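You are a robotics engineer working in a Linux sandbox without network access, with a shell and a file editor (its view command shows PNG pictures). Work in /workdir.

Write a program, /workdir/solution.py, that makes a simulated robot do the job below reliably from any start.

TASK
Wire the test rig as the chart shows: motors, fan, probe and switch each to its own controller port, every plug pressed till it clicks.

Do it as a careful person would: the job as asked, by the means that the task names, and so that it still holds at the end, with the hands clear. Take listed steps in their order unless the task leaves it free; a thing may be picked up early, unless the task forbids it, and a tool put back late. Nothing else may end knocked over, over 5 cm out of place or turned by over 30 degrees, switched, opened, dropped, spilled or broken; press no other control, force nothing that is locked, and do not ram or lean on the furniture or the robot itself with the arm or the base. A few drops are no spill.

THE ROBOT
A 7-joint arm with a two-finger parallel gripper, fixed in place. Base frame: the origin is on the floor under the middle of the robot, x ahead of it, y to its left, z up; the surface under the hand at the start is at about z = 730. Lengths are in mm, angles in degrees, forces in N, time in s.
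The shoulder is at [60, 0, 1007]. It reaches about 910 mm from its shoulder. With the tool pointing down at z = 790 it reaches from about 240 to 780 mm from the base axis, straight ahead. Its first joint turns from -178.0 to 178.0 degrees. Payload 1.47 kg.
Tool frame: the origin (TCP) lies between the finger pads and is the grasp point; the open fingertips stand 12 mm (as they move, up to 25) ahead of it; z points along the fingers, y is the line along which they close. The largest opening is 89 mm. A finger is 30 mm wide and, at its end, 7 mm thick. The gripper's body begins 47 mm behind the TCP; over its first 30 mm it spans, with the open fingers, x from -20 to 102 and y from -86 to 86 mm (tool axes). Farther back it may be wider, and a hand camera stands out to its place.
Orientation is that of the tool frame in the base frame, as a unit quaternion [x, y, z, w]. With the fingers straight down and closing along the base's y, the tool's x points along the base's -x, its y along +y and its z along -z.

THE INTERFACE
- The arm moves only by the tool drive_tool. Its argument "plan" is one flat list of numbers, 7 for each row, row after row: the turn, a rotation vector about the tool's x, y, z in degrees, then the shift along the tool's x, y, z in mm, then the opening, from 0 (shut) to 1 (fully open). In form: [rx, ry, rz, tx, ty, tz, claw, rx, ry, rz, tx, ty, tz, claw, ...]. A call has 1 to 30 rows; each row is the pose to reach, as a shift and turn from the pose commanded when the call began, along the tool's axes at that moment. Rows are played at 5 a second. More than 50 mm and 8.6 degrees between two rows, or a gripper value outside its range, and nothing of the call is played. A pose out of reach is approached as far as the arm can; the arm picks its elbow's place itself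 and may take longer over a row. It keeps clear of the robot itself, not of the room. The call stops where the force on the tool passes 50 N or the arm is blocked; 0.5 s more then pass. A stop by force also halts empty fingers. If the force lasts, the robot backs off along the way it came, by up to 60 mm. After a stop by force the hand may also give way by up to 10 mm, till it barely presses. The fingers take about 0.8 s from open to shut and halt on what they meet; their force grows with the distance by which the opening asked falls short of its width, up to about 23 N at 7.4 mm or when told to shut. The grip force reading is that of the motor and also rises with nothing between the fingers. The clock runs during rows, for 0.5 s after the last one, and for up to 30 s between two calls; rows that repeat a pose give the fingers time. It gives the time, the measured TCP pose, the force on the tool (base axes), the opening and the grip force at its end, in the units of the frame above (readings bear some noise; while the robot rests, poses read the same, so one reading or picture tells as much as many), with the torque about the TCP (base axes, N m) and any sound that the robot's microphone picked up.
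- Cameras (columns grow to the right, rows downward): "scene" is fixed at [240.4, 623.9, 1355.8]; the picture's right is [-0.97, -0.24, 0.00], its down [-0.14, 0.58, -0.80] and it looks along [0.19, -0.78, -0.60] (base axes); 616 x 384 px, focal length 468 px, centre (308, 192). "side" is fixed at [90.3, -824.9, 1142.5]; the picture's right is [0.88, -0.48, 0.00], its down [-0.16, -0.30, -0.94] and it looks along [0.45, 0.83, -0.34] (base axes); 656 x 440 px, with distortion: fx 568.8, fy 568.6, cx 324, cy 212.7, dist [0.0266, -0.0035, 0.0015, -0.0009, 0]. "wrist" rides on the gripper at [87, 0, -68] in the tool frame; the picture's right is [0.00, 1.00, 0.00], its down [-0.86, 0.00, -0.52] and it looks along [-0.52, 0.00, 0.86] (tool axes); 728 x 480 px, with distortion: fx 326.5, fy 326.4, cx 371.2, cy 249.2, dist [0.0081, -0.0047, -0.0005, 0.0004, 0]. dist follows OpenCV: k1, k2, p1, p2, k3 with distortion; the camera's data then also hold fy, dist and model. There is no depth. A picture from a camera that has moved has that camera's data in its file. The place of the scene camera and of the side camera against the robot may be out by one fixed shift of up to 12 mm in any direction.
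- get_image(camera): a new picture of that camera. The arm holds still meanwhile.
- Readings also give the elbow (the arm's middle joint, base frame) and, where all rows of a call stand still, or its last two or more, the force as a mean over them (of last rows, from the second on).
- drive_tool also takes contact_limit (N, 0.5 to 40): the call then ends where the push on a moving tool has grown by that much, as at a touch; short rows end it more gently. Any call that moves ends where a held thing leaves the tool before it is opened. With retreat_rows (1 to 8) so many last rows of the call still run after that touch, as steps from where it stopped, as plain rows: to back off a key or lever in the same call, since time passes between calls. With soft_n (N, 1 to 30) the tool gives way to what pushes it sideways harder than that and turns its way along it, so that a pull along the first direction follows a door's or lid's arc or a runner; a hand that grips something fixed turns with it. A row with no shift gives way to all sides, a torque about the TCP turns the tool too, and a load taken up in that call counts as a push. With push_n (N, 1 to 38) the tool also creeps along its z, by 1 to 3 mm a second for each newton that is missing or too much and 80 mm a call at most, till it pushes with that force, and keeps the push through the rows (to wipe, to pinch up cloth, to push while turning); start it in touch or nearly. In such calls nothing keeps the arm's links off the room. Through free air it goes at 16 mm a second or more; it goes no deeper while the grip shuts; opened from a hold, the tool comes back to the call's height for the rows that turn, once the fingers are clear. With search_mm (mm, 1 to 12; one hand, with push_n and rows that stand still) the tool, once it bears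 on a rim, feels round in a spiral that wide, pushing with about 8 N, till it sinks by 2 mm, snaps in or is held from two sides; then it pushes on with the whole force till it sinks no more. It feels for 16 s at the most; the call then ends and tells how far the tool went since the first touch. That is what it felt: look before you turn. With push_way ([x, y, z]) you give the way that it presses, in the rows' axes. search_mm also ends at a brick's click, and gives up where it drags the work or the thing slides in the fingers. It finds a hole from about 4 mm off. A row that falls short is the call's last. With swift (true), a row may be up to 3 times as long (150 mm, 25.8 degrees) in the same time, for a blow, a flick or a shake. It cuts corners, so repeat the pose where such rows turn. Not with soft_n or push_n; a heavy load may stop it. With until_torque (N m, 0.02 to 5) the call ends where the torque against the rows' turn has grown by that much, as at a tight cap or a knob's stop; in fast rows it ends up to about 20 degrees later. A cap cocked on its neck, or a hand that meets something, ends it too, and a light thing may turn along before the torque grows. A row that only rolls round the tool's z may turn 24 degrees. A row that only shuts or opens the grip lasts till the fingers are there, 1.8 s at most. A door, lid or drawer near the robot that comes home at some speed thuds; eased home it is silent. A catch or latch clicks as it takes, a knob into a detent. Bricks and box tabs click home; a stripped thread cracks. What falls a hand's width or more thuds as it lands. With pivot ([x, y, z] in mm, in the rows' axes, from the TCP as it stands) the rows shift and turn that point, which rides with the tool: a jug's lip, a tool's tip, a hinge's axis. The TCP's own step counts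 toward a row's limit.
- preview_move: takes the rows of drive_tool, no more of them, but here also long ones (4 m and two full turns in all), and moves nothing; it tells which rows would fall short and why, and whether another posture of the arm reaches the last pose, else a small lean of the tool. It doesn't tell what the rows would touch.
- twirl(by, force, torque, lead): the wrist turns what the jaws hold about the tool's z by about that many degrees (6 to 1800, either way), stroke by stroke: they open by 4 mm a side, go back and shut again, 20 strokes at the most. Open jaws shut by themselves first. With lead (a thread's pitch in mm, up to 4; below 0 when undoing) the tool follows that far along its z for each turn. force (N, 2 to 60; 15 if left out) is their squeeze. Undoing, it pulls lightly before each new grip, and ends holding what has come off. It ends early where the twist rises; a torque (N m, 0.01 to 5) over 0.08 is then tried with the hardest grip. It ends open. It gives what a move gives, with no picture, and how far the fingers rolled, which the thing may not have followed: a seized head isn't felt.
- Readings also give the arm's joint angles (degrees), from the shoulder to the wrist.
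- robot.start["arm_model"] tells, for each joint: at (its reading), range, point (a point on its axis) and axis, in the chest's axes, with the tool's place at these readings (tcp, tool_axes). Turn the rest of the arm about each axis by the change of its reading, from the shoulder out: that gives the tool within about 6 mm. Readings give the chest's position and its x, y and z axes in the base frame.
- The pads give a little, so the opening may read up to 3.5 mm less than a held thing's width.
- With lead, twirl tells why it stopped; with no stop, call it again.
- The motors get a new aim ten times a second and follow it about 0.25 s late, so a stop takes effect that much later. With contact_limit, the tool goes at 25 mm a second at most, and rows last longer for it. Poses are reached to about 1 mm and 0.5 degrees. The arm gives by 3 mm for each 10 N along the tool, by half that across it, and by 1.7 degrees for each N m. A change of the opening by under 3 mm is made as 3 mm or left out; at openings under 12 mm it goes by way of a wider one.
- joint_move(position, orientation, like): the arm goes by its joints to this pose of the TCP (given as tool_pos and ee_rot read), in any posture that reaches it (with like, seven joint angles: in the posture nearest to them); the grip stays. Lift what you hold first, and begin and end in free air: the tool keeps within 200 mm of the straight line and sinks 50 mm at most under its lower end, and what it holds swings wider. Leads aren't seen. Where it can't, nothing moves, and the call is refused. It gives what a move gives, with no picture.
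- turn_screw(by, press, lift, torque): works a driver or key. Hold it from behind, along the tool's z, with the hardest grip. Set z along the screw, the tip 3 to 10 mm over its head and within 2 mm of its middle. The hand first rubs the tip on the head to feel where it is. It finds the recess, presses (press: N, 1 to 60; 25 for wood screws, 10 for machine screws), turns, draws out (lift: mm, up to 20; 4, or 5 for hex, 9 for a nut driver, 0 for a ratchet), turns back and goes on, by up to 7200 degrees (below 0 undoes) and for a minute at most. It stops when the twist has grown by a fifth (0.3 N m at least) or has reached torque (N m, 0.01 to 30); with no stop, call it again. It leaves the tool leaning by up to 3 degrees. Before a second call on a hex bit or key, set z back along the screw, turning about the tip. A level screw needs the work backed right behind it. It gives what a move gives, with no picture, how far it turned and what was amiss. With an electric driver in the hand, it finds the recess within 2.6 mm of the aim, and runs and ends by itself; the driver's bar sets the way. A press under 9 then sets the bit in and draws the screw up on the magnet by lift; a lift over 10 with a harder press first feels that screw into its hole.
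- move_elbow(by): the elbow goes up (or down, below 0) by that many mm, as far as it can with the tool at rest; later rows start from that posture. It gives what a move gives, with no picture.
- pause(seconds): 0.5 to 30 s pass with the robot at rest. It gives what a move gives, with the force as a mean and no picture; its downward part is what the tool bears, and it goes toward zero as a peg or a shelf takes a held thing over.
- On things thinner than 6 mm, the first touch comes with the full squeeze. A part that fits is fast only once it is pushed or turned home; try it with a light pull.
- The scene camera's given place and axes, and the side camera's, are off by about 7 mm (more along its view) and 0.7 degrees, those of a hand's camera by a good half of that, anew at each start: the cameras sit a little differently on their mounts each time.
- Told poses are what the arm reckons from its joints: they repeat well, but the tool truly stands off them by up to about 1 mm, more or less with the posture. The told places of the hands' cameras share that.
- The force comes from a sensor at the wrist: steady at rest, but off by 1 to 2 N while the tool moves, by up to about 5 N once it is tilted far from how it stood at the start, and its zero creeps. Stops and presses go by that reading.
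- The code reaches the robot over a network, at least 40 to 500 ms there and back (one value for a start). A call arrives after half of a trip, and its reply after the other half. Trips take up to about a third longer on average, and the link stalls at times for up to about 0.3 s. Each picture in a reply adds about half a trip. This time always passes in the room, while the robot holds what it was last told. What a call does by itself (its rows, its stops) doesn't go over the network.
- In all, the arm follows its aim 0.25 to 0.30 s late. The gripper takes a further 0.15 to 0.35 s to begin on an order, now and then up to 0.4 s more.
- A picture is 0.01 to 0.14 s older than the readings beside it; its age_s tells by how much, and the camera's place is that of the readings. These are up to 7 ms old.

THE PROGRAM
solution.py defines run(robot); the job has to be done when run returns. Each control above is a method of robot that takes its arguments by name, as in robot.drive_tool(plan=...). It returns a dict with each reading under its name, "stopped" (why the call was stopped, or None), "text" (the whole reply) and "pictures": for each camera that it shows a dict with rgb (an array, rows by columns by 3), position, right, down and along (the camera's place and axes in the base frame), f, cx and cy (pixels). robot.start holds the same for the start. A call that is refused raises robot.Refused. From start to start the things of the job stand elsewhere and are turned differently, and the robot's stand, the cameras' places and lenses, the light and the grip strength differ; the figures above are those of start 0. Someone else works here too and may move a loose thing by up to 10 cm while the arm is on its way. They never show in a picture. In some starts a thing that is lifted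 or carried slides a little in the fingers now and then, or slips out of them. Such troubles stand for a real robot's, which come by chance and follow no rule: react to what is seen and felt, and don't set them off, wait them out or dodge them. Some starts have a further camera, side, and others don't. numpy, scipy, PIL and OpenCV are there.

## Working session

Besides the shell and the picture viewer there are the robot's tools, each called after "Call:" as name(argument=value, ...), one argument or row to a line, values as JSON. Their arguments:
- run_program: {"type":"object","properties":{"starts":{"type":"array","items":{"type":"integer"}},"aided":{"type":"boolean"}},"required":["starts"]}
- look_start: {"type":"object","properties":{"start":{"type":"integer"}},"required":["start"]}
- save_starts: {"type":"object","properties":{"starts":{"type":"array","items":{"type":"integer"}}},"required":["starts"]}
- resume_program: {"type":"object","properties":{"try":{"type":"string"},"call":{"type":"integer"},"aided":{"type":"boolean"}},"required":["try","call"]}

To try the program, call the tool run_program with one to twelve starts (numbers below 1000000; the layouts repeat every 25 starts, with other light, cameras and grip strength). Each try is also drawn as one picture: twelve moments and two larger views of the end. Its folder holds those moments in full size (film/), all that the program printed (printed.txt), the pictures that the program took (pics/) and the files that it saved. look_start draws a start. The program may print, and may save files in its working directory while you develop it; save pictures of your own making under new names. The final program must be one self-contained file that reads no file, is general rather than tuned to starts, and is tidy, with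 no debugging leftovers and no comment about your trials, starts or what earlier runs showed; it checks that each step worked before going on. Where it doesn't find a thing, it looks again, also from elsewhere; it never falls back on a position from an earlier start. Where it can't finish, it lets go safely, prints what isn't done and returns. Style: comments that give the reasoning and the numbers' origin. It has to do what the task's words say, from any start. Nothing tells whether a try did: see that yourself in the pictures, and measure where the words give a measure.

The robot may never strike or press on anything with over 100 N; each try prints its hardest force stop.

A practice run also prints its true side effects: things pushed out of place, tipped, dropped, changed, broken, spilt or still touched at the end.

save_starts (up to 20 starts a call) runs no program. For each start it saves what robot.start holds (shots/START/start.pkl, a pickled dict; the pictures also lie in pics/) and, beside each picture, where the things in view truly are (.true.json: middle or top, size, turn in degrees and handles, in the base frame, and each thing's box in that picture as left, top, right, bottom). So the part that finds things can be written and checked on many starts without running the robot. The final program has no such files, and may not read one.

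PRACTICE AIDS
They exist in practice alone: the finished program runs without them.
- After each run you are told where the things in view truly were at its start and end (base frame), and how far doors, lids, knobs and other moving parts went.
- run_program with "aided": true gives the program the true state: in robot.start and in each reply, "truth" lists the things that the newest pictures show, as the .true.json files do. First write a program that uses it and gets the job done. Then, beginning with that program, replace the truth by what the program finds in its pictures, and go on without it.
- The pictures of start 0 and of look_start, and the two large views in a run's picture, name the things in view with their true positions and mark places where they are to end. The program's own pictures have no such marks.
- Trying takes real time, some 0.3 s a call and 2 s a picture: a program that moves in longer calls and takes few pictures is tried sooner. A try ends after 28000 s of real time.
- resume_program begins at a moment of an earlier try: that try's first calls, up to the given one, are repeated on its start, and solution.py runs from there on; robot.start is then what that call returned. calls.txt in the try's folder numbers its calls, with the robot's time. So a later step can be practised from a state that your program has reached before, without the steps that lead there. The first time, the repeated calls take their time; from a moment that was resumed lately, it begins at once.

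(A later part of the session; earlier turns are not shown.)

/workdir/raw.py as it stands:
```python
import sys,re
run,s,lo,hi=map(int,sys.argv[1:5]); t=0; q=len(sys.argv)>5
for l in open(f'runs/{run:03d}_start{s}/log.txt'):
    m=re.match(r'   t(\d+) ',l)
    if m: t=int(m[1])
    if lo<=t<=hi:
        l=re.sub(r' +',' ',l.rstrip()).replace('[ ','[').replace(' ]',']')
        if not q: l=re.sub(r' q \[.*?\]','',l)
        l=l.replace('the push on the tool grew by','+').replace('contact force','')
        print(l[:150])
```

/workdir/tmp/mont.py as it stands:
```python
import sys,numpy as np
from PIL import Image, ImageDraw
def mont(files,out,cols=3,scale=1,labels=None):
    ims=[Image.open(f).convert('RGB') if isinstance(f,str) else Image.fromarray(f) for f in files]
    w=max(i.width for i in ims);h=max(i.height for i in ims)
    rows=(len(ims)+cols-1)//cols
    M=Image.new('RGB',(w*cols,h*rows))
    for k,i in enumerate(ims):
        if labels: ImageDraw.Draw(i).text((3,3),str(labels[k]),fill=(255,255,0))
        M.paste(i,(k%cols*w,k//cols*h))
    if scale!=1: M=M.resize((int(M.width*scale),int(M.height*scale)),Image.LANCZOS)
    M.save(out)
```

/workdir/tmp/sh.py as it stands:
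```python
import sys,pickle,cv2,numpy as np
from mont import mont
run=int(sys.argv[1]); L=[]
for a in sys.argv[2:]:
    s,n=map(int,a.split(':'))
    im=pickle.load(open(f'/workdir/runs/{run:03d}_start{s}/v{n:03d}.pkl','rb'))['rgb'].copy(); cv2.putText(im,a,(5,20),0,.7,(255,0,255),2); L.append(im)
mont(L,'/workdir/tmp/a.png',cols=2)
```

```bash
cd /workdir; cat src/p1_base.py src/p2_arm.py
```

```text
import re
from itertools import accumulate, combinations, islice, permutations, product

import cv2
import numpy as np
from scipy.ndimage import gaussian_filter, label, map_coordinates
from scipy.optimize import least_squares
from scipy.spatial.distance import cdist
from scipy.spatial.transform import Rotation

# ---------------------------------------------------------------- geometry

UP = np.array([0.0, 0.0, 1.0])


def vec(*values):
    return np.array(values, float)


def unit(v):
    return v / np.linalg.norm(v)


def heading(degrees):
    """Level unit vector, turned from the base's x."""
    return vec(np.cos(np.radians(degrees)), np.sin(np.radians(degrees)), 0)


def bearing(v):
    return np.degrees(np.arctan2(v[1], v[0]))


def wrap(degrees):
    return (degrees + 180) % 360 - 180


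def turn(rotvec):
    """Rotation matrix of a rotation vector in degrees."""
    return cv2.Rodrigues(np.radians(np.array(rotvec, float)))[0]


def turn_of(R):
    return Rotation.from_matrix(R).as_rotvec(degrees=True)


def plug_axes(yaw, dip=0.0, roll=0.0):
    """Axes (nose, side, top) of a plug that heads to yaw with its nose dipped."""
    return turn([0, 0, yaw]) @ turn([0, dip, 0]) @ turn([roll, 0, 0])


def hand_axes(axes, lean):
    """Tool axes for a grip on a plug's sides. With lean 0 the fingers point at
    its top face, with 90 along its nose; the camera is on the side of the top."""
    c, s = np.cos(np.radians(lean)), np.sin(np.radians(lean))
    return axes @ np.array([[c, 0, s], [0, -1, 0], [s, 0, -c]])


# ------------------------------------------------- the things (measured, mm)

# Rig frame: origin on the bench under the middle of the controller's row of
# ports, x toward the devices, y along the row. Sizes were triangulated from
# hand-camera pictures.
BENCH_Z = 730.0
PLATE_TOP, CONTROLLER_TOP = 12.0, 38.0
NOSE_WIDTH = {"black": 12.0, "red": 7.0, "blue": 9.5, "yellow": 9.5}

# The chart: device -> lead colour, controller port, device socket (mouths).
WIRING = {
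    "extruder motor": ("black", (0, 16, 40), (122, 140, 62)),    # port EXTR
    "cooling fan": ("red", (0, -16, 40), (122, 84, 34)),         # port FAN
    "bed motor": ("black", (0, 80, 40), (122, 28, 62)),          # port BED
    "height probe": ("blue", (0, -80, 40), (122, -28, 34)),      # port PROBE
    "gantry motor": ("black", (0, 48, 40), (122, -84, 62)),      # port GANTRY
    "end switch": ("yellow", (0, -48, 40), (122, -140, 34)),     # port STOP
}

# Plug frame: origin in the middle of the shoulder, x along the nose.
BODY_LENGTH, BODY_WIDTH, BODY_HEIGHT, NOSE_LENGTH = 16.0, 14.0, 10.0, 7.0
LEAD_LENGTH = 400.0


# The hand: tool frame.
FULL_OPENING = 89.0
CAMERA = vec(87, 0, -68)


# ---------------------------------------------------------------- the arm

class Trouble(Exception):
    """A step did not work; the job tries again from a fresh look."""


class Awkward(Trouble):
    """A plug cannot be gripped as it lies."""


class Kinematics:
    """The arm's joints. Postures are chosen here, because a chain of straight moves
    would wind the wrist up against its limits. q is a posture or a stack of them."""

    def __init__(self, start):
        model = start["arm_model"]
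        chest, axes = vec(*start["chest position"]), np.array(start["chest axes"], float)
        points = np.vstack([model["point"], model["tcp"]]) @ axes + chest
        self.zero, self.base, self.links = np.array(model["at"], float), points[0], np.diff(points, axis=0)
        self.axes = np.array([unit(a) for a in model["axis"] @ axes])
        self.crosses = np.cross(np.eye(3), self.axes[:, None])      # as matrices, for Rodrigues' formula
        self.R = Rotation.from_matrix((model["tool_axes"] @ axes).T).as_matrix()
        self.low, self.high = np.array(model["range"], float).T + [[4], [-4]]
        # Elbow and wrist stay bent one way, and short of where the robot stops to spare itself.
        self.low[[3, 5]], self.high[[1, 3, 5]] = (8, 10), (85, 176, 140)

    def forward(self, q):
        """TCP, tool axes, and a point and the direction of each joint's axis."""
        angle = np.radians(q - self.zero)[..., None, None]
        turns = np.eye(3) + np.sin(angle) * self.crosses + (1 - np.cos(angle)) * (self.crosses @ self.crosses)
        frames = np.stack(list(accumulate(np.moveaxis(turns, -3, 0), np.matmul)), -3)
        links, axes = ((frames @ local[..., None])[..., 0] for local in (self.links, self.axes))
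        ends = self.base + links.cumsum(-2)
        return ends[..., 6, :], frames[..., 6, :, :] @ self.R, ends - links, axes

    def off_centre(self, q):
        return (2 * q - self.low - self.high) / (self.high - self.low)

    def inverse(self, p, R, q, rounds):
        """Postures for a pose near each of q, and which were found. Spare freedom shuns the limits."""
        i, j = [1, 2, 0], [2, 0, 1]
        for k in range(rounds):
            tcp, now, points, axes = self.forward(q)
            left, levers = R @ now.swapaxes(1, 2), (tcp[:, None] - points) / 300
            axis = (left[:, j, i] - left[:, i, j]) / 2
            sine = np.linalg.norm(axis, axis=1) + 1e-9
            angle = np.arctan2(sine, (left.trace(0, 1, 2) - 1) / 2)
            error = np.hstack([(p - tcp) / 300, axis * (angle / sine)[:, None]])[..., None]
            J = np.dstack([axes[..., i] * levers[..., j] - axes[..., j] * levers[..., i], axes]).swapaxes(1, 2)
            pull = -0.3 * self.off_centre(q) ** 5 * (k < rounds - 6)
            for _ in range(2):      # the second time without the joints that run into a limit
                inverse = J.swapaxes(1, 2) @ np.linalg.inv(J @ J.swapaxes(1, 2) + 1e-4 * np.eye(6))
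                step = (inverse @ (error - J @ pull[..., None]))[..., 0] + pull
                free = ~np.where(step < 0, q <= self.low, q >= self.high)
                if free.all():
                    break
                J, pull = J * free[:, None], pull * free
            q = np.clip(q + np.degrees(step / np.maximum(1, abs(step).max(1, keepdims=True) / 0.4)), self.low, self.high)
        return q, np.linalg.norm(error, axis=(1, 2)) < 0.003

    def strain(self, q):
        """Small for a posture with room in every joint and the elbow high and in line."""
        first, second, third = np.moveaxis(q, -1, 0)[:3]
        low = np.maximum(0, BENCH_Z + 300 - self.forward(q)[2][..., 3, 2]) / 50
        # The robot refuses joint moves that end with the elbow far back on the left, or far out to one side.
        refused = np.maximum(0, -25 - second) / 15 * (third > 10) + np.interp(abs(first), (85, 95, 120, 150), (0, 1, 1, 4)) * (second > 30)
        return (self.off_centre(q) ** 6).sum(-1) + (third / 150) ** 2 + low + refused

    def extend(self, chains, poses):
        """The chains of postures, led on through the poses; those that break are dropped."""
        for pose in poses:
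            if len(chains):
                q, found = self.inverse(*pose, chains[:, -1], 20)
                chains = np.hstack([chains, q[:, None]])[found]
        # Where a pose needs quite another posture, the change begins at the poses before it.
        for k in range(-2, -len(poses) - 1, -1) if len(chains) else ():
            sudden = abs(chains[:, k + 1] - chains[:, k]).max(1) > 45
            if sudden.any():
                q, found = self.inverse(*poses[k], (chains[:, k - 1] + 2 * chains[:, k + 1]) / 3, 12)
                chains[sudden & found, k] = q[sudden & found]
        # Between two postures the tool must stay near the straight line.
        tcp, midway = self.forward(chains)[0], self.forward((chains[:, 1:] + chains[:, :-1]) / 2)[0]
        stray = np.linalg.norm(midway - (tcp[:, 1:] + tcp[:, :-1]) / 2, axis=2).max(1, initial=0)
        return chains[(stray < 45) & (abs(np.diff(chains, axis=1)).max((1, 2), initial=0) < 110)]

    def follow(self, poses, q):
        """An unbroken chain of postures that leads on from q through the poses, or None.
        Near a joint's limit it may take a swing of the elbow to get under way."""
        first, found = self.inverse(*poses[0], q + np.outer((0, 1, -1, 2, -2, 3, -3), (12, 0, -12, 0, 0, 0, 0)), 20)
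        chains = self.extend(np.stack([np.broadcast_to(q, first.shape), first], 1)[found], poses[1:])
        return next((list(chain[1:]) for chain in chains), None)

    def postures(self, poses, now, key=0):
        """The least strained chain of postures through the poses, solved outward
        from the one numbered key, and its cost; None and infinity if there is none."""
        az = bearing(poses[key][0])
        seeds = [now, vec(az, 0, 0, 120, 0, 60, 0)]
        for s in (1, -1):
            seeds += [vec(az, 20, 0, 120, -s * 90, 70, s * 150),
                      vec(az + s * 50, 50, -s * 50, 120, -s * 30, 60, s * 140),
                      vec(az - s * 40, 50, s * 50, 100, -s * 50, 120, s * 160)]
        q, found = self.inverse(*poses[key], np.array(seeds), 36)
        chains = self.extend(self.extend(q[found, None], poses[:key][::-1])[:, ::-1], poses[key + 1:])
        costs = self.strain(chains).max(1) + abs(chains[:, 0] - now).max(1) / 600
        return (list(chains[costs.argmin()]), costs.min()) if (costs < 4.5).any() else (None, np.inf)


class Arm:
    """Moves in base coordinates, and the newest readings."""

    def __init__(self, robot):
        self.robot = robot
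        self.kinematics = Kinematics(robot.start)
        self.sounds = []
        self.note(robot.start)
        self.claw = min(1.0, self.opening / FULL_OPENING)

    def note(self, reply):
        self.p = vec(*reply["tool_pos"])
        self.R = Rotation.from_quat(reply["ee_rot"]).as_matrix()
        self.q = vec(*reply["joint angles"])
        self.force = vec(*reply["contact_force"])
        self.opening = reply["opening"]
        self.stopped = reply.get("stopped")
        self.touched = "force" in (self.stopped or "")
        self.time = reply["time"]
        self.sounds += re.findall(r"snap|pop", str(reply.get("heard")))
        log("   t%.0f" % reply["time"], self.p, "F", self.force, "op", self.opening, "q", self.q.round().astype(int), reply.get("heard") or "", (self.stopped or "")[:50])  #dev

    def shift(self, by, turned=(0, 0, 0), step=30.0, hold=0, **options):
        """Straight move in rows of at most step mm and 7 degrees. False if stopped."""
        whole = np.r_[self.R.T @ turned, self.R.T @ by]
        rows = max(1, int(np.ceil(max(np.linalg.norm(by) / step, np.linalg.norm(turned) / 7))))
        rows = min(rows, 30 - hold)
        plan = [[*(whole * min(k + 1, rows) / rows), self.claw] for k in range(rows + hold)]
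        self.note(self.robot.drive_tool(plan=np.ravel(plan).tolist(), **options))
        return not self.stopped

    def move(self, p, R=None, **options):
        """Measured from where the tool is, so each move also takes out the last one's error."""
        return self.shift(p - self.p, turn_of((self.R if R is None else R) @ self.R.T), **options)

    def grip(self, opening):
        if opening / FULL_OPENING != self.claw:
            self.claw = opening / FULL_OPENING
            self.shift(np.zeros(3), hold=3)

    def swing(self, q):
        """By the joints to the posture q. If that is refused, the tool follows
        the same way in straight pieces, which ends near that posture too."""
        p, R = self.kinematics.forward(q)[:2]
        try:
            self.note(self.robot.joint_move(position=p.tolist(), like=q.tolist(),
                                            orientation=Rotation.from_matrix(R).as_quat().tolist()))
        except self.robot.Refused:
            log("refused", q)  #dev
            start, pieces = self.q, int(abs(q - self.q).max() / 35) + 1
            for k in range(1, pieces + 1):
                self.move(*self.kinematics.forward(start + (q - start) * k / pieces)[:2], step=20)
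                if self.stopped:
                    break
        if self.stopped:
            raise Trouble("the arm met something on its way")

    def pass_through(self, poses):
        """By the joints through all of these poses but the last, which is only prepared for."""
        chain = None
        for k, pose in enumerate(poses[:-1]):
            chain = chain or self.kinematics.follow(poses[k:], self.q)
            if chain:
                self.swing(chain[0])
                chain = chain[1:] if abs(self.q - chain[0]).max() < 15 else None
            elif not self.move(*pose, step=15):
                raise Trouble("the arm met something on its way")

    def picture(self):
        reply = self.robot.get_image(camera="wrist")
        shot = {**reply["pictures"]["wrist"], "tcp": self.p, "tool": self.R, "opening": self.opening}
        keep(shot, reply)  #dev
        return shot
```

```bash
cd /workdir; python raw.py 27 91 2254 2290 | head -40; echo; grep -h "held thing" runs/02[1-7]_start*/log.txt | cut -c1-170; grep -l "held thing" runs/02[1-7]_start*/log.txt; python raw.py 27 81 825 845 q | tail -14
```

```text
 t2254 [428.1 115.1 804.8] F [-3.6 -1.8 5.4] op 14.0
 press [-0.7 -0.3] depth 0.4 push 5.3 []
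 touch (-0.3, 0) depth 0.4 push 5.3
 t2256 [428.5 115.6 804.1] F [-4.3 -1.3 8.5] op 14.0
 press [-0.3 0.2] depth 1.1 push 8.4 []
 t2257 [429.5 115.7 803.2] F [-3.3 -1.7 11.] op 14.0
 press [0.7 0.3] depth 2.0 push 10.9 []
 t2258 [430.4 115.4 802.4] F [-1.4 -1.7 14.] op 14.0
 press [1.6 0.] depth 2.8 push 13.9 []
 t2260 [430.3 115.3 802.2] F [-0.6 -1.8 15.8] op 14.0
 press [1.5 -0.1] depth 3.0 push 15.7 []
 t2261 [430.2 115.5 801.8] F [0.3 -1.4 19.3] op 14.0
 press [1.4 0.1] depth 3.4 push 19.2 []
 t2263 [430.5 115.5 800.9] F [1.9 -2.3 21.8] op 14.0
 press [1.7 0.1] depth 4.3 push 21.7 []
 t2264 [430.5 115.6 800.5] F [2.9 -3.2 25.3] op 14.0
 press [1.7 0.2] depth 4.7 push 25.2 []
 t2266 [429.2 115.2 797.2] F [1.6 0.2 0.4] op 14.0 snap stopped in row 2: the force on the tool passed its
 press [0.4 -0.2] depth 8.0 push 0.3 ['snap']
 insertion True (-0.3, 0) 1
SEATED (0, 80, 40) 180
 t2268 [429.1 115.2 797.3] F [0.8 -0.1 0.4] op 24.1
 t2276 [429.4 115.7 980.] F [0.8 -0.2 -0.4] op 24.1
 t2279 [429.4 115.7 979.8] F [0.8 -0.2 -0.4] op 0.0
travel 3 0
 t2281 [429. 116. 1199.3] F [1.1 -0.3 -0.4] op 0.0
 t2285 [368. 16.3 1262.] F [1. -0.1 -0.3] op 0.0
 t2288 [368. 16. 1042.3] F [0.7 -0.3 0.] op 0.0
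PIC 221
travel 1 13
 t2290 [422.2 -194.8 1011.] F [0.8 0. -0.4] op 0.0
PIC 222
travel 1 7

   t504 [ 337.1 -298.8  842. ] F [ 1.   1.1 -0.8] op 0.0 q [ 29 -47 -85 149 -67  38  15] thud stopped in row 6: the held thing left the tool; th
   t348 [451.7 -75.3 827.9] F [1.3 1.2 0.7] op 0.0 q [ 41   7 -62 138  39  49  51]  the held thing left the tool; the commanded pose i
   t201 [ 277.4 -447.   810.4] F [-0.1 -0.1  0.4] op 0.0 q [ 48 -60 -99 117 -66  69 -87]  stopped in row 30: the held thing left the tool; t
   t1802 [435.3 -85.  815.2] F [0.1 1.8 0. ] op 0.0 q [ 73  35 -74 134   6  51 112]  the held thing left the tool; the commanded pose i
   t1388 [ 229.1 -168.2 1113.8] F [-0.1  0.  -0.1] op 0.0 q [  67   70 -160  138   39  106  -72] thud stopped in row 9: the held thing left the tool; th
   t2825 [156.1 -90.3 901.6] F [ 0.8 -0.1  0.5] op 0.0 q [  85   49 -127  156   19   96  -37] pop stopped in row 8: the held thing left the tool; th
   t777 [423.5 -92.9 809.8] F [-0.9 -1.  -0.5] op 13.6 q [ 48   8 -45 144 -46  48 134]  the held thing left the tool; the commanded pose i
   t843 [449.4 -69.8 826.8] F [-8.1  0.1  0.3] op 13.6 q [ 10   3 -28 140  28  45  58]  the held thing left the tool; the commanded pose i
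   t1329 [ 404.7 -151.5  760.7] F [-1.9  1.   1.7] op 0.0 q [ 63  64 -59 125   3  58 139]  stopped in row 3: the held thing left the tool; th
runs/021_start16/log.txt
runs/021_start22/log.txt
runs/021_start23/log.txt
runs/023_start31/log.txt
runs/023_start33/log.txt
runs/023_start36/log.txt
runs/027_start81/log.txt
runs/027_start87/log.txt
 t825 [423.8 -93.4 761.1] F [-0.6 0.7 0.6] op 29.9 q [21 29 -7 132 -58 68 160]
 t828 [423.3 -94. 755.] F [-0.5 0.2 0.6] op 29.9 q [21 30 -7 132 -58 67 160] stopped in row 7: the force on the tool changed by
 t828 [423.2 -94. 755.] F [-0.3 0.4 0.3] op 29.9 q [21 30 -7 132 -58 67 160]
 t835 [422.6 -93.9 755.2] F [-0.3 0.4 0.5] op 13.9 q [21 30 -7 132 -59 67 160]
 grip early -0.6 high 0.0 roll 0 open 13.9
PIC 106
 band 0.4 0.98
 t837 [422.2 -94.5 800.6] F [-0.4 0.2 0.1] op 13.9 q [21 22 -7 134 -57 71 156]
 t838 [422.9 -93.4 799.6] F [-0.3 0.4 0.2] op 13.6 q [32 23 -18 134 -54 68 154]
 t840 [434.9 -84.6 814.9] F [-1.2 0.3 -0.1] op 13.6 q [21 5 -20 142 -42 48 132]
 t841 [449.1 -75.6 825.7] F [-0.8 0.3 0.3] op 13.6 q [14 0 -24 143 -3 37 90]
 t843 [449.4 -69.8 826.8] F [-8.1 0.1 0.3] op 13.6 q [10 3 -28 140 28 45 58] the held thing left the tool; the commanded pose i
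TROUBLE the arm met something on its way
```

```bash
cd /workdir/tmp; python sh.py 27 81:94 81:95 81:106 81:107
```

```text
(no output)
```

View /workdir/tmp/a.png

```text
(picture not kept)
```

```bash
cd /workdir; for s in 94 82 86 89 75 99; do echo "== $s"; python ev.py 27 $s | sed 's/ PICK / P /g; s/ p[0-9]* P [a-z]* y[-0-9]*\( d[-0-9]*\)\?\( r[-0-9]*\)\? \[[-0-9 ]*\] \(port\|dev\) | OK/ ok/g; s/np.float64//g; s/| [0-9]* p[0-9]*  BED gap[^|]*| OK/bed ok/g'; done
```

```text
== 94
46 p11 UNWEAVE blue [(-8.7), (-8.5), (-8.0)] | 60 p14 LAY blu y58 d1 r-2 [-22 147 17] -> 107 [-160 174 5] | END | 140 ok | 249 ok | HEIGHT | 368 ok | 480 p60 LAY blu y135 d2 r2 [-154 176 5] -> -128 [-185 -318 5] | 557 ok | COOLING | 676 ok | 780 ok | EXTRUDER | 900 ok | 1007 ok | GANTRY | 1129 p125 LAY bla y173 d-2 [-15 -240 3] -> 100 [-128 102 5] | 1220 ok | 1329 p147 LAY bla y-126 d15 r1 [-113 -221 6] -> -127 [-185 -193 5] | 1389 p152 P bla y-112 d2 r29 [-191 -192 7] dev bed ok | BED | 1524 p164 LAY bla y179 d2 r2 [-2 207 4] -> -100 [-128 -162 5] | 1616 ok | 1720 p186 LAY bla y-114 d14 [-105 -161 6] -> -127 [-185 -168 5] | 1778 p191 P bla y-116 r15 [-188 -167 6] dev bed ok | SEEN 0 12
== 82
END | 52 p14 P yel y-89 d-5 r-9 [-79 -260 8] port bed ok | 162 p26 !! yellow does not show from near | 192 p34 LAY yel y144 d7 r2 [-152 182 5] -> 114 [-126 242 5] | 243 ok | EXTRUDER | 354 ok | 449 ok | HEIGHT | 553 ok | 652 p87 LAY blu y108 d1 r2 [-90 158 5] -> -128 [-185 -318 5] | 720 ok | COOLING | 828 ok | 921 ok | GANTRY | 1027 p128 LAY bla y-152 d1 r1 [-3 -229 4] -> 100 [-128 102 5] | 1111 ok | 1208 p150 LAY bla y-125 d21 r1 [-86 -209 7] -> -127 [-185 -193 5] | 1263 p155 P bla y-121 d5 r23 [-190 -192 7] dev bed ok | BED | 1375 p167 LAY bla y179 d-1 r2 [-12 223 4] -> -100 [-128 -162 5] | 1462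 ok | 1559 p189 LAY bla y-118 d16 r21 [-107 -154 9] -> -127 [-185 -168 5] | 1577 p191 w16.8 | 1613 p194 P bla y-116 r46 [-187 -167 8] dev | 1645 p196  BED gap 0.3 force 25 open 9.9 -> 9.9 |  WIPE [-11. 0.] | OK | SEEN 0 12
== 86
HEIGHT | 50 ok | 144 p26 LAY blu y100 d6 r2 [-81 197 5] -> -131 [-204 -318 5] | 215 ok | END | 318 ok | 412 p55 P yel y113 d1 [-195 162 4] dev | 427 p57 !! something lies under fingers beside yellow | 442 p60 P yel y113 d-3 [-195 162 4] dev | 458 p62 !! something lies under fingers beside yellow | 472 p65 LAY yel y113 [-195 162 4] -> -127 [-185 -293 5] | 539 ok | COOLING | 639 ok | 728 ok | EXTRUDER | 829 ok | 938 ok | GANTRY | 1041 p130 LAY bla y174 [105 -203 3] -> 100 [-128 102 5] | 1136 p140 P bla y98 r-51 [-136 98 7] port bed ok | 1236 p152 P bla y-101 d13 [-119 -185 5] dev bed ok | BED | 1340 p164 LAY bla y167 d-2 r2 [-39 221 4] -> -100 [-128 -162 5] | 1420 ok | 1511 p186 LAY bla y-115 d7 r1 [-112 -170 4] -> -127 [-185 -168 5] | 1562 p191 P bla y-117 d2 r20 [-190 -169 6] dev bed ok | SEEN 0 12
== 89
HEIGHT | 57 ok | 163 p26 LAY blu y118 d2 [-114 179 4] -> -128 [-185 -318 5] | 237 ok | EXTRUDER | 350 p43 LAY bla y36 [-123 115 4] -> 101 [-128 217 5] | 402 ok | 500 ok | COOLING | 608 ok | 704 ok | END | 815 p96 LAY yel y-177 d17 r-6 [-118 14 7] -> -148 [-203 -145 5] | 862 p101 LAY yel y-124 d-5 r1 [-141 -136 4] -> -119 [-166 -218 5] | 906 p106 LAY yel y-117 d2 r10 [-123 -185 5] -> -113 [-166 -317 5] | 954 p111 LAY yel y-97 d2 [-87 -256 5] along 15 op 24 -> -91 [-69 -317 5] | 1000 p116 LAY yel y-93 d1 r5 [-52 -279 5] along 15 op 30 -> -96 [-69 -317 5] | 1057 p121 LAY yel y-91 d1 r5 [-47 -278 5] along 18 op 30 -> -102 [-88 -292 5] | 1112 p126 LAY yel y-100 d-1 r3 [-86 -286 4] -> -136 [-204 -244 5] | 1161 ok | 1260 p143 LAY yel y-154 d4 r-19 [-46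 -53 38] -> -127 [-185 -293 5] | 1280 p145 w15.2 | 1327 p148 P yel y-166 d-1 r-22 [-182 -285 6] dev bed ok | GANTRY | 1449 p160 LAY bla y165 d-3 [-17 -232 3] -> 100 [-128 102 5] | 1535 ok | 1631 ok | BED | 1730 p194 LAY bla y-171 r1 [-38 215 4] -> -100 [-128 -162 5] | 1816 ok | 1919 p216 LAY bla y-118 d9 r3 [-110 -158 4] -> -127 [-185 -168 5] | 1971 p221 P bla y-117 d-1 r24 [-188 -167 7] dev bed ok | SEEN 0 12
== 75
HEIGHT | 54 p14 LAY blu y-90 d7 [-74 -191 3] along 0 op 24 -> -107 [-147 -242 5] | 102 ok | 198 p31 P blu y101 d2 r2 [-85 194 4] dev | 236 p35 !! fingers did not shut on blue's sides | 253 ok | COOLING | 358 ok | 469 ok | EXTRUDER | 577 ok | 675 ok | END | 788 ok | 892 ok | GANTRY | 999 p122 LAY bla y166 r2 [14 -245 4] -> 100 [-128 102 5] | 1085 ok | 1187 p144 LAY bla y-129 d16 r1 [-123 -204 6] -> -127 [-185 -193 5] | 1241 p149 P bla y-114 d1 r26 [-191 -191 6] dev bed ok | BED | 1369 p161 LAY bla y155 d-1 r1 [-13 225 4] -> -100 [-128 -162 5] | 1456 ok | 1563 ok | SEEN 0 12
== 99
HEIGHT | 48 ok | 147 p26 LAY blu y123 d5 r-1 [-117 149 5] along 0 op 24 -> 127 [-185 168 5] | 199 ok | END | 306 p43 P yel y-85 d-4 r-12 [-120 -248 7] port bed ok | 431 p55 LAY yel y130 d1 r1 [-140 194 5] -> 130 [-204 193 5] | 481 p60 P yel y137 d-1 [-217 200 4] dev |  WIPE [-11. 0.] | OK | COOLING | 604 p72 LAY red y96 d1 [-231 148 4] -> 74 [-132 242 5] | 653 p77 LAY red y73 d2 [-131 241 4] -> 133 [-124 244 5] | 698 ok | 791 ok | EXTRUDER | 899 ok | 992 ok | GANTRY | 1094 p130 LAY bla y-161 r-1 [32 -220 4] -> 100 [-128 102 5] | 1179 ok | 1278 p152 LAY bla y-117 d9 r1 [-64 -221 5] -> -127 [-185 -193 5] | 1337 p157 P bla y-120 d1 r21 [-189 -193 7] dev bed ok | BED | 1466 p169 LAY bla y174 d1 r1 [27 201 4] -> -100 [-128 -162 5] | 1550 ok | 1646 p191 LAY bla y-113 d11 [-108 -166 5] -> -127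 [-185 -168 5] | 1700 p196 P bla y-116 d-2 r22 [-187 -168 7] dev bed ok | SEEN 0 12
```

```bash
cd /workdir; grep -c BUG runs/02[3-7]_start*/log.txt | grep -v ":0"; cat src/p4*
```

```text
# ---------------------------------------------------------------- the plugs

BAND_EDGES = ((-9.5, 1), (-13.5, -1))       # along the plug frame's x, and the way to the white

# Spots on and around a plug's upper face: x and y in the plug frame. They keep
# near the middle line, since the band of a rolled plug looks slanted.
SPOTS = {
    "front": [(-6, -2), (-6, 2), (-3, -2.5), (-3, 2.5), (0, 0), (3, 0)],
    "band": [(-11.5, -1.5), (-11.5, 1.5)],
    "back": [(-15, -2), (-15, 2)],
    "left": [(-6, 12), (-2, 12), (4, 11)],
    "right": [(-6, -12), (-2, -12), (4, -11)],
    "ahead": [(12, -2), (12, 2)],
    "cable": [(x, y) for x in (-21, -25, -29) for y in (-2, 0, 2)],
    "flanks": [(x, y) for y in (-7, 7) for x in (-25, -29)],
}
SPOT_POINTS = np.array([(x, y, -5.0 * (part in ("cable", "flanks"))) for part in SPOTS for x, y in SPOTS[part]])
PARTS = dict(zip(SPOTS, np.split(np.arange(len(SPOT_POINTS)), np.cumsum([len(spots) for spots in SPOTS.values()]))))


def likeness(samples):
    """How much the lightness at the SPOT_POINTS (first index) looks like a plug, 0 to 1:
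    an even white head that stands out all round, a dark band, white, a cable."""
    light = {part: samples[index] for part, index in PARTS.items()}
    front, band = light["front"].min(0), light["band"].max(0)
    cable = light["cable"].reshape(3, 3, -1).min(1).max(0)
    terms = [(front - band) / 0.35,
             (light["back"].mean(0) - band + 0.08) / 0.22,
             (light["flanks"].reshape(2, 2, -1).mean(1).max(0) - cable) / 0.3,
             (front - light["front"].max(0) + 0.5) / 0.25]
    terms += [(front - light[side].mean(0) + 0.08) / 0.28 for side in ("left", "right", "ahead")]
    terms = np.clip(terms, 0.02, 1)
    return np.sqrt(terms[:4].prod(0) * terms[4:].mean(0) * np.sqrt(terms[4:].min(0)))


class Plug:
    """A plug's colour, shoulder point and axes."""

    def __init__(self, colour, p, axes):
        self.colour, self.p, self.axes, self.score = colour, p, axes, 0.0
        self.yaw = bearing(axes[:, 0])
        self.dip = -np.degrees(np.arcsin(axes[2, 0]))
        self.middle = self.point(-BODY_LENGTH / 2, 0, 0)
        # Past the diagonal of its section, shutting fingers roll it onto its narrow side.
        self.on_side = abs(axes[2, 1]) * BODY_WIDTH > abs(axes[2, 2]) * BODY_HEIGHT
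        # Its roll from the face that it then lies on.
        self.tipped = wrap(2 * (bearing(axes[2, :0:-1]) - 90 * self.on_side)) / 2

    def point(self, *local):
        return self.p + self.axes @ vec(*local)

    def moved(self, shift, turned=(0, 0, 0)):
        """Shifted and turned in the base frame."""
        return Plug(self.colour, self.p + shift, turn(turned) @ self.axes)

    def slid(self, along):
        return self.moved(along * self.axes[:, 0])

    def __repr__(self):  #dev
        roll = (np.degrees(np.arctan2(self.axes[2, 1], self.axes[2, 2])) + 90) % 180 - 90  #dev
        return f"<{self.colour} {self.middle} y{self.yaw:.0f} d{self.dip:.0f} r{roll:.0f} s{self.score:.2f}>"  #dev


def is_among(plug, others):
    return any(np.linalg.norm(plug.middle - other.middle) < 10 for other in others)


def likeness_at(view, tops, axes):
    """Likeness of plugs whose upper faces end at tops, and whether the view shows them."""
    pixels = view.project((SPOT_POINTS @ axes.T)[:, None] + tops)
    seen = view.clear(pixels[np.r_[PARTS["front"], PARTS["band"], PARTS["cable"]]], 1).all(0)
    return likeness(sample(view.light, pixels)), seen


COLOURS = ("black", "red", "blue", "yellow")


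def tints(rgb):
    """How red, blue and yellow these colours are, 0 to 1. Each tint begins just beyond the wood's."""
    r, g, b = np.moveaxis(np.log(rgb), -1, 0)
    return np.clip([(r - g - 0.25) / 0.25, (b - r - 0.1) / 0.25, (g - b - 0.4) / 0.3], 0, 1)


def colour_of(views, plug):
    """By the votes of short lines across the band and the cable. Blur pales a colour,
    so each line counts with its strongest tint; black is dark without any."""
    votes, steps = np.zeros(4), np.linspace(-1, 1, 5)[:, None]
    for view in views:
        toward = unit((view.position - plug.p) @ plug.axes * vec(0, 1, 1))
        face, aside = toward / max(abs(toward[1:]) / vec(BODY_WIDTH, BODY_HEIGHT) * 2), np.cross((1, 0, 0), toward)
        lines = [face + (-5, 0, 0) + 3 * steps * aside]     # the head, for its white
        lines += 2 * [face + y * aside + (steps - 11.5) * (1, 0, 0) for y in (-3, 0, 3)]
        lines += [vec(x, 0, 0) + 3 * steps * aside for x in (-20, -22, -24, -26)]
        rgb = sample(view.rgb, view.project(plug.p + np.array(lines) @ plug.axes.T)) + 5
        rgb = rgb[1:] / np.median(rgb[0], 0)
        tint, dark = tints(rgb).max(2), np.clip((-np.log(rgb.max(2)) - 0.4) / 0.5, 0, 1).max(1)
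        votes += np.r_[dark @ (1 - tint.max(0)), tint.sum(1)]
    return COLOURS[votes.argmax()]


def spot_plugs(view, xs, ys, z):
    """Likely plugs on a plan of the level z with 1 mm cells: likeness, top, yaw.
    One that tilts away from the camera looks shorter."""
    (top, seen), (low, _) = (view.plan(view.light, xs, ys, level) for level in (z, z - BODY_HEIGHT / 2))
    top, low = (cv2.GaussianBlur(plan, (0, 0), 0.5) for plan in (top, low))
    both = np.r_[top.ravel(), low.ravel()]
    seen[:32] = seen[-32:] = seen[:, :32] = seen[:, -32:] = False
    # Only white cells, lighter than the bench and with no colour, are worth the test.
    brightest = view.plan(view.rgb, xs, ys, z)[0].max(2)
    light = cv2.erode(top, np.ones((3, 3))) > np.minimum(cv2.blur(top, (61, 61)), np.median(top[seen]) + 0.3) + 0.08
    cells = np.flatnonzero(seen & light & (top > np.median(top[seen])) & (top > np.log(brightest + 20) - 0.3))
    best, best_yaw = np.zeros(top.size, np.float32), np.zeros(top.size)
    for length, yaw in product((1, 0.75), range(0, 360, 10)):
        x, y, below = np.round(SPOT_POINTS * (length, 1, 1) @ plug_axes(yaw).T).astype(int).T
        steps = x * len(ys) + y + top.size * (below < 0)
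        score = likeness(both[steps[:, None] + cells]) * (0.6 + 0.4 * length)
        better = score > best[cells]
        best[cells[better]], best_yaw[cells[better]] = score[better], yaw
    best = cv2.GaussianBlur(best.reshape(top.shape), (0, 0), 0.7)
    peaks = np.argwhere((best > 0.3) & (best == cv2.dilate(best, np.ones((11, 11)))))
    return [(best[i, j], vec(xs[i], ys[j], z), best_yaw[i * len(ys) + j]) for i, j in peaks]


def plug_edges(plug):
    """Points on the edges of the one or two faces that are turned up, the ways to their
    lighter sides, and their faces' normals. Other faces, in shade, match the wood."""
    body, nose = vec(0, BODY_WIDTH, BODY_HEIGHT) / 2, vec(0, NOSE_WIDTH[plug.colour], 6) / 2
    ahead, up, rows = vec(1, 0, 0), unit(plug.axes[2] * (0, 1, 1) + 1e-6), []
    for face in (vec(0, 0, 1), vec(0, 1, 0), vec(0, 0, -1), vec(0, -1, 0)):
        if up @ face < 0.3:
            continue
        across = np.cross(face, ahead)
        marks = [(x, t, body, way * ahead) for x, way in BAND_EDGES for t in np.linspace(-0.7, 0.7, 6)]
        marks += [(-BODY_LENGTH, t, body, ahead) for t in (-0.7, -0.5, 0.5, 0.7)]
        marks += [(NOSE_LENGTH, t, nose, -ahead) for t in np.linspace(-0.6, 0.6, 4)]
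        for side in (-1, 1):
            if side * up @ across < 0.3:
                marks += [(x, side, body, -side * across) for x in np.linspace(-8, -1.5, 6)]
                marks += [(x, side, nose, -side * across) for x in np.linspace(2.5, 5.5, 3)]
        rows += [(x * ahead + (face + t * across) * size, lighter, face) for x, t, size, lighter in marks]
    return np.array(rows).swapaxes(0, 1)


def fit_plug(views, plug, spread):
    """Fit the plug's edges to the views. spread: how far it may be off ahead, aside and up,
    and in roll, dip and yaw. Its score becomes the share of edge points that are met."""
    level, x = plug_axes(plug.yaw), np.zeros(6)

    def posed(x):
        return plug.moved(level @ x[:3], level @ x[3:])

    for reach, slide in ((2, 2.5), (1.5, 0), (1.2, 0)):
        now = posed(x)
        points, lighter, faces = plug_edges(now)
        found, visible = [], 0
        for view in views:
            toward = view.position - now.p
            facing = faces @ now.axes.T @ unit(toward) > 0.25
            P, across, normals = now.p + points[facing] @ now.axes.T, lighter[facing] @ now.axes.T, faces[facing] @ now.axes.T
            index, uv, normal = view.edges(P, across, normals, reach, int(slide * view.f[0] / np.linalg.norm(toward)))
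            found.append((view, points[facing][index], uv, normal))
            visible += view.clear(view.project(P), 4).sum()

        def errors(x):
            at = posed(x)
            return np.concatenate([((view.project(at.p + local @ at.axes.T) - uv) * normal).sum(1)
                                   for view, local, uv, normal in found] + [x / spread])

        x = robust_fit(errors, x, 0.5, 3)
    fitted = posed(x)
    fitted.score = (abs(errors(x)[:-6]) < 0.7).sum() / max(visible, 20)
    return fitted


def fit_rolled(views, middle, yaw, dip, spread):
    """The best fit over all rolls: a twisted cable leaves a plug lying on any edge."""
    best, colour = None, colour_of(views, Plug(None, middle, plug_axes(yaw, dip)).slid(BODY_LENGTH / 2))
    for roll in (0, 90, 30, -30, 60, -60):
        plug = fit_plug(views, Plug(colour, middle, plug_axes(yaw, dip, roll)).slid(BODY_LENGTH / 2), spread)
        if best is None or plug.score > best.score + 0.03:
            best = plug
        if best.score > 0.9 or (roll == 90 and best.score < 0.45):
            break
    best.colour = colour_of(views, best)
    return best


def place_plug(views, view, top, yaw, rig):
    """The plug that one view shows at top, with its height and dip from the other views;
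    None if they do not bear it out. If no other shows it, it lies on what is under it."""
    ray = unit(top - view.position)
    tops = top + np.outer(BENCH_Z + np.arange(8.5, 110, 1.5) - top[2], ray / ray[2])
    afloat = np.minimum(0.03 * abs(tops[:, 2] - BODY_HEIGHT - rig.support(tops)), 0.3)
    options = []
    for slope in (0, 0.4, -0.4, 0.9, 1.8):
        # All these directions look the same in the first view.
        nose = unit(heading(yaw) + slope * ray)
        axes = plug_axes(bearing(nose), -np.degrees(np.arcsin(nose[2])))
        scores, seen = np.array([likeness_at(other, tops, axes) for other in views]).swapaxes(0, 1)
        merit = gaussian_filter((np.maximum(scores - 0.3, -0.15) * seen).sum(0), 1) - afloat - 0.15 * (slope != 0)
        k = merit.argmax()
        showing = [other for other, ok in zip(views, seen[:, k] * (scores[:, k] > 0.15)) if ok]
        if merit[k] > 0.2 and len(showing) > (slope != 0):
            options.append((merit[k], Plug(None, tops[k] - axes[:, 2] * BODY_HEIGHT / 2, axes), showing))
    if not options:
        return None
    _, guess, showing = max(options, key=lambda option: option[0])
    spread = vec(6, 6, 6, 40, 40, 40) if len(showing) > 1 else vec(6, 6, 1, 30, 4, 40)
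    plug = fit_rolled(showing, guess.middle, guess.yaw, guess.dip, spread)
    plug.views = len(showing)  #dev
    # On the rig, much looks like a plug from one side. On the bare bench little else does,
    # and a cable may hide part of it.
    if rig.support(plug.middle) == BENCH_Z and not among_devices(rig, plug.middle):
        return plug if plug.score > (0.5 if len(showing) > 2 else 0.7) else None
    return plug if len(showing) > 1 and plug.score > 0.7 + 0.1 * among_devices(rig, plug.middle) else None


def among_devices(rig, p):
    x, y, _ = rig.local(p)
    return x > 66 and abs(y) < 175


def find_plugs(views, rig, filled, xs, ys, z, everywhere=True):
    """The loose plugs that show on this part of the plan of the level z."""
    spots = [(*spot, view) for view in views for spot in spot_plugs(view, xs, ys, z)
             if everywhere or not among_devices(rig, spot[1])]
    standing = [Plug(None, rig.world(socket), plug_axes(0, 90)) for socket in filled]
    plugs = []
    for _, top, yaw, view in sorted(spots, key=lambda spot: among_devices(rig, spot[1]) - spot[0])[:12 * len(views) + 30]:
        ray = unit(top - view.position)
        if all(np.linalg.norm(np.cross(ray, plug.p + 5 * UP - top)) > 9 for plug in plugs):
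            plug = place_plug(views, view, top, yaw, rig)
            if plug and not is_among(plug, plugs + standing):
                plugs.append(plug)
    return plugs


def refind_plug(view, plug):
    """The plug in one close view, at the height it is known to have; None if it is gone."""
    xs, ys = (c + np.arange(-65, 65.0) for c in plug.p[:2])
    spots = [spot for spot in spot_plugs(view, xs, ys, plug.p[2] + BODY_HEIGHT / 2)
             if abs(wrap(spot[2] - plug.yaw)) < 45 and np.linalg.norm(spot[1] - plug.p) < 30]
    spots.sort(key=lambda spot: np.linalg.norm(spot[1] - plug.p) / spot[0])
    guesses = [Plug(None, top - BODY_HEIGHT / 2 * UP, plug_axes(yaw, plug.dip)) for _, top, yaw in spots[:3]]
    for guess in guesses + [plug]:
        found = fit_rolled([view], guess.middle, guess.yaw, plug.dip, vec(6, 6, 0.3, 30, 3, 40))
        log("  refind", found, (found.middle - plug.middle) @ plug_axes(plug.yaw))  #dev
        # A cable across it can falsify the colour of a plug that has not moved at all.
        unmoved = np.linalg.norm(found.middle - plug.middle) < 4 and abs(wrap(found.yaw - plug.yaw)) < 15
        if found.score > 0.4 if unmoved else found.colour == plug.colour and found.score > 0.55:
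            return Plug(plug.colour, found.p, found.axes)
    return None


def band_place(view, face, nose, side, reach):
    """How far along the nose from face, a point on a held plug's near face, its shoulder
    is; None if no plug shows. In the hand's shade only the band stays distinct."""
    step = 0.1
    along = np.arange(-BODY_LENGTH - reach, reach, step) + 0.5
    points = face + along[:, None, None] * nose + np.linspace(-3.5, 3.5, 8)[:, None] * side
    profile = np.median(sample(view.light, view.project(points)), 1)
    body = along[:int((BODY_LENGTH - 2) / step)] + reach
    pattern = gaussian_filter(1.0 - ((body > BAND_EDGES[1][0]) & (body < BAND_EDGES[0][0])), 0.5 / step)
    windows = np.lib.stride_tricks.sliding_window_view(profile, len(body))
    windows = windows - windows.mean(1, keepdims=True)
    # Correlation; the added grain keeps a blank stretch from matching.
    match = windows @ unit(pattern - pattern.mean()) / np.sqrt((windows ** 2 + 0.03 ** 2).sum(1))
    log("   band", round(match.argmax() * step - reach, 1), round(match.max(), 2))  #dev
    return match.argmax() * step - reach if match.max() > 0.7 else None


# ---------------------------------------------------------------- the cables

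def bench_maps(views, rig):
    """Plans of the bench: for each colour, how much a cell looks like such a cable; and
    each cell's distance from anything that is not bare, seen wood."""
    cables, odd, count = 0, 0, 0
    for view in views:
        plan, seen = view.plan(view.rgb, *rig.plan_axes(), BENCH_Z + 2)
        # Coloured cables are bright in one channel at least; black ones in none.
        ridge = cv2.morphologyEx(np.log(plan.max(2) + 20), cv2.MORPH_BLACKHAT, np.ones((9, 9)))
        light = cv2.GaussianBlur(np.log(plan.min(2) + 20), (0, 0), 1)
        marked = abs(light - cv2.blur(light, (21, 21))) > 0.2
        wood = cv2.blur(plan[..., 0] - 1.15 * plan[..., 2], (5, 5)) > 0
        cables = cables + seen * np.vstack([[np.minimum(ridge / 0.5, 1)], tints(plan + 10)])
        odd, count = odd + seen * (marked | ~wood), count + seen
    bare = (count > 0) & (odd < 0.5 * count)
    return (dict(zip(COLOURS, np.where(count > 0, cables / np.maximum(count, 1), 0.6))),
            cv2.distanceTransform(bare.astype(np.uint8), cv2.DIST_L2, 3))


def on_plan(plan, rig, points):
    xs, ys = rig.plan_axes()
    return map_coordinates(plan, [points[..., 0] - xs[0], points[..., 1] - ys[0]], order=1)


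def trace(plug, others, cables, rig):
    """The plug at the other end of a lead that lies flat, and the track to it; None twice if there
    is none. A beam of gently bending tracks follows the cable for the lead's length."""
    step, bends = 4.0, vec(-18, -9, -3, 0, 3, 9, 18)
    tracks, way, score = plug.point(-22, 0, 0)[None, None, :2], vec(plug.yaw + 180), vec(0)
    best = (0.62, None, None)       # least mean likeness along a true track
    for k in range(1, int((LEAD_LENGTH + 15) / step)):
        way = (way[:, None] + bends).ravel()
        at = np.repeat(tracks[:, -1], len(bends), 0) + step * np.c_[np.cos(np.radians(way)), np.sin(np.radians(way))]
        score = (score[:, None] - (bends / 35) ** 2).ravel() + on_plan(cables[plug.colour], rig, at)
        order = np.argsort(-score)
        cells = np.round(at[order] / 2) @ (1e6, 1e3) + np.round(way[order] % 360 / 12)
        kept = order[np.sort(np.unique(cells, return_index=True)[1])[:500]]
        at, way, score = at[kept], way[kept], score[kept]
        tracks = np.hstack([tracks[kept // len(bends)], at[:, None]])
        for other in others if k * step > LEAD_LENGTH - 50 else []:
            arrived = (np.linalg.norm(at - other.point(-24, 0, 0)[:2], axis=1) < 5) & (abs(wrap(way - other.yaw)) < 45)
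            if other is not plug and arrived.any() and score[arrived.argmax()] / k > best[0]:
                best = (score[arrived.argmax()] / k, other, tracks[arrived.argmax()])
    log("   trace", plug, best[:2])  #dev
    return best[1:]


class Lead:
    """A lead that lies flat: its plugs, and its line from nose to nose in steps of 1 mm."""

    def __init__(self, plugs, track):
        self.colour, self.plugs = plugs[0].colour, plugs
        first, last = (plug.p[:2] + np.outer(np.arange(NOSE_LENGTH, -22, -1), plug.axes[:2, 0]) for plug in plugs)
        cable = np.linspace(track[:-1], track[1:], 4, endpoint=False, axis=1).reshape(-1, 2)
        self.line = np.vstack([first, cable, last[::-1]])

    def breaks(self, view):
        """The cable's colour in the view, and how far each step of the line is from showing
        it; nan where the view does not reach. The plugs count as unbroken."""
        way = gaussian_filter(np.gradient(self.line, axis=0), (3, 0))
        aside = way[:, ::-1] * (1, -1) / np.linalg.norm(way, axis=1)[:, None]
        strip = self.line[:, None] + aside[:, None] * np.linspace(-3.5, 3.5, 11)[:, None]
        uv = view.project(np.dstack([strip, np.full(strip.shape[:2], BENCH_Z + 3.5)]))
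        rgb, seen = sample(view.rgb, uv), view.clear(uv, 2).all(1)
        # Every cable is darker than the wood in one channel at least.
        cores = rgb[np.arange(len(rgb)), rgb.min(2).argmin(1)]
        own = np.median(cores[seen] if seen.any() else cores, 0)
        off = np.linalg.norm(rgb - own, axis=2).min(1)
        off[:26] = off[-26:] = 0
        return own, np.where(seen, off, np.nan)

    def is_crossed_by(self, start, yaw, length):
        along, aside = ((self.line - start) @ plug_axes(yaw)[:2, :2]).T
        return ((aside[1:] * aside[:-1] <= 0) & (along[1:] > 0) & (along[1:] < length)).any()


def crossings(views, leads):
    """Where two leads cross: their colours, the upper first, each with the step on its line.
    The lower one's colour breaks off there; side by side, neither does."""
    found, breaks = [], {lead: [lead.breaks(view) for view in views] for lead in leads}
    for a, b in combinations(leads, 2):
        zones, count = label(cdist(a.line, b.line) < 4.5)
        for i, j in (np.nonzero(zones == zone + 1) for zone in range(count)):
            votes = np.array([(off_b[j].max() - off_a[i].max()) / np.linalg.norm(own_a - own_b)
                              for (own_a, off_a), (own_b, off_b) in zip(breaks[a], breaks[b])])
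            vote = np.nansum(votes) / max(1, np.isfinite(votes).sum())
            if abs(vote) > 0.25:
                found.append([(a.colour, int(i.mean())), (b.colour, int(j.mean()))][::1 if vote > 0 else -1])
    log("OVER", found)  #dev
    return found


def weave(pairs):
    """Of these pairs of an upper and a lower colour, how many even the best order goes against."""
    return min(sum(order.index(upper) > order.index(lower) for upper, lower in pairs) for order in permutations(COLOURS))


def twin_of(plug, others):
    """A lead that is folded in two has its plugs side by side, about 45 mm apart."""
    return next((other for other in others if other is not plug and other.colour == plug.colour
                 and np.linalg.norm(other.p - plug.p) < 65 and abs(wrap(other.yaw - plug.yaw)) < 20), None)
```

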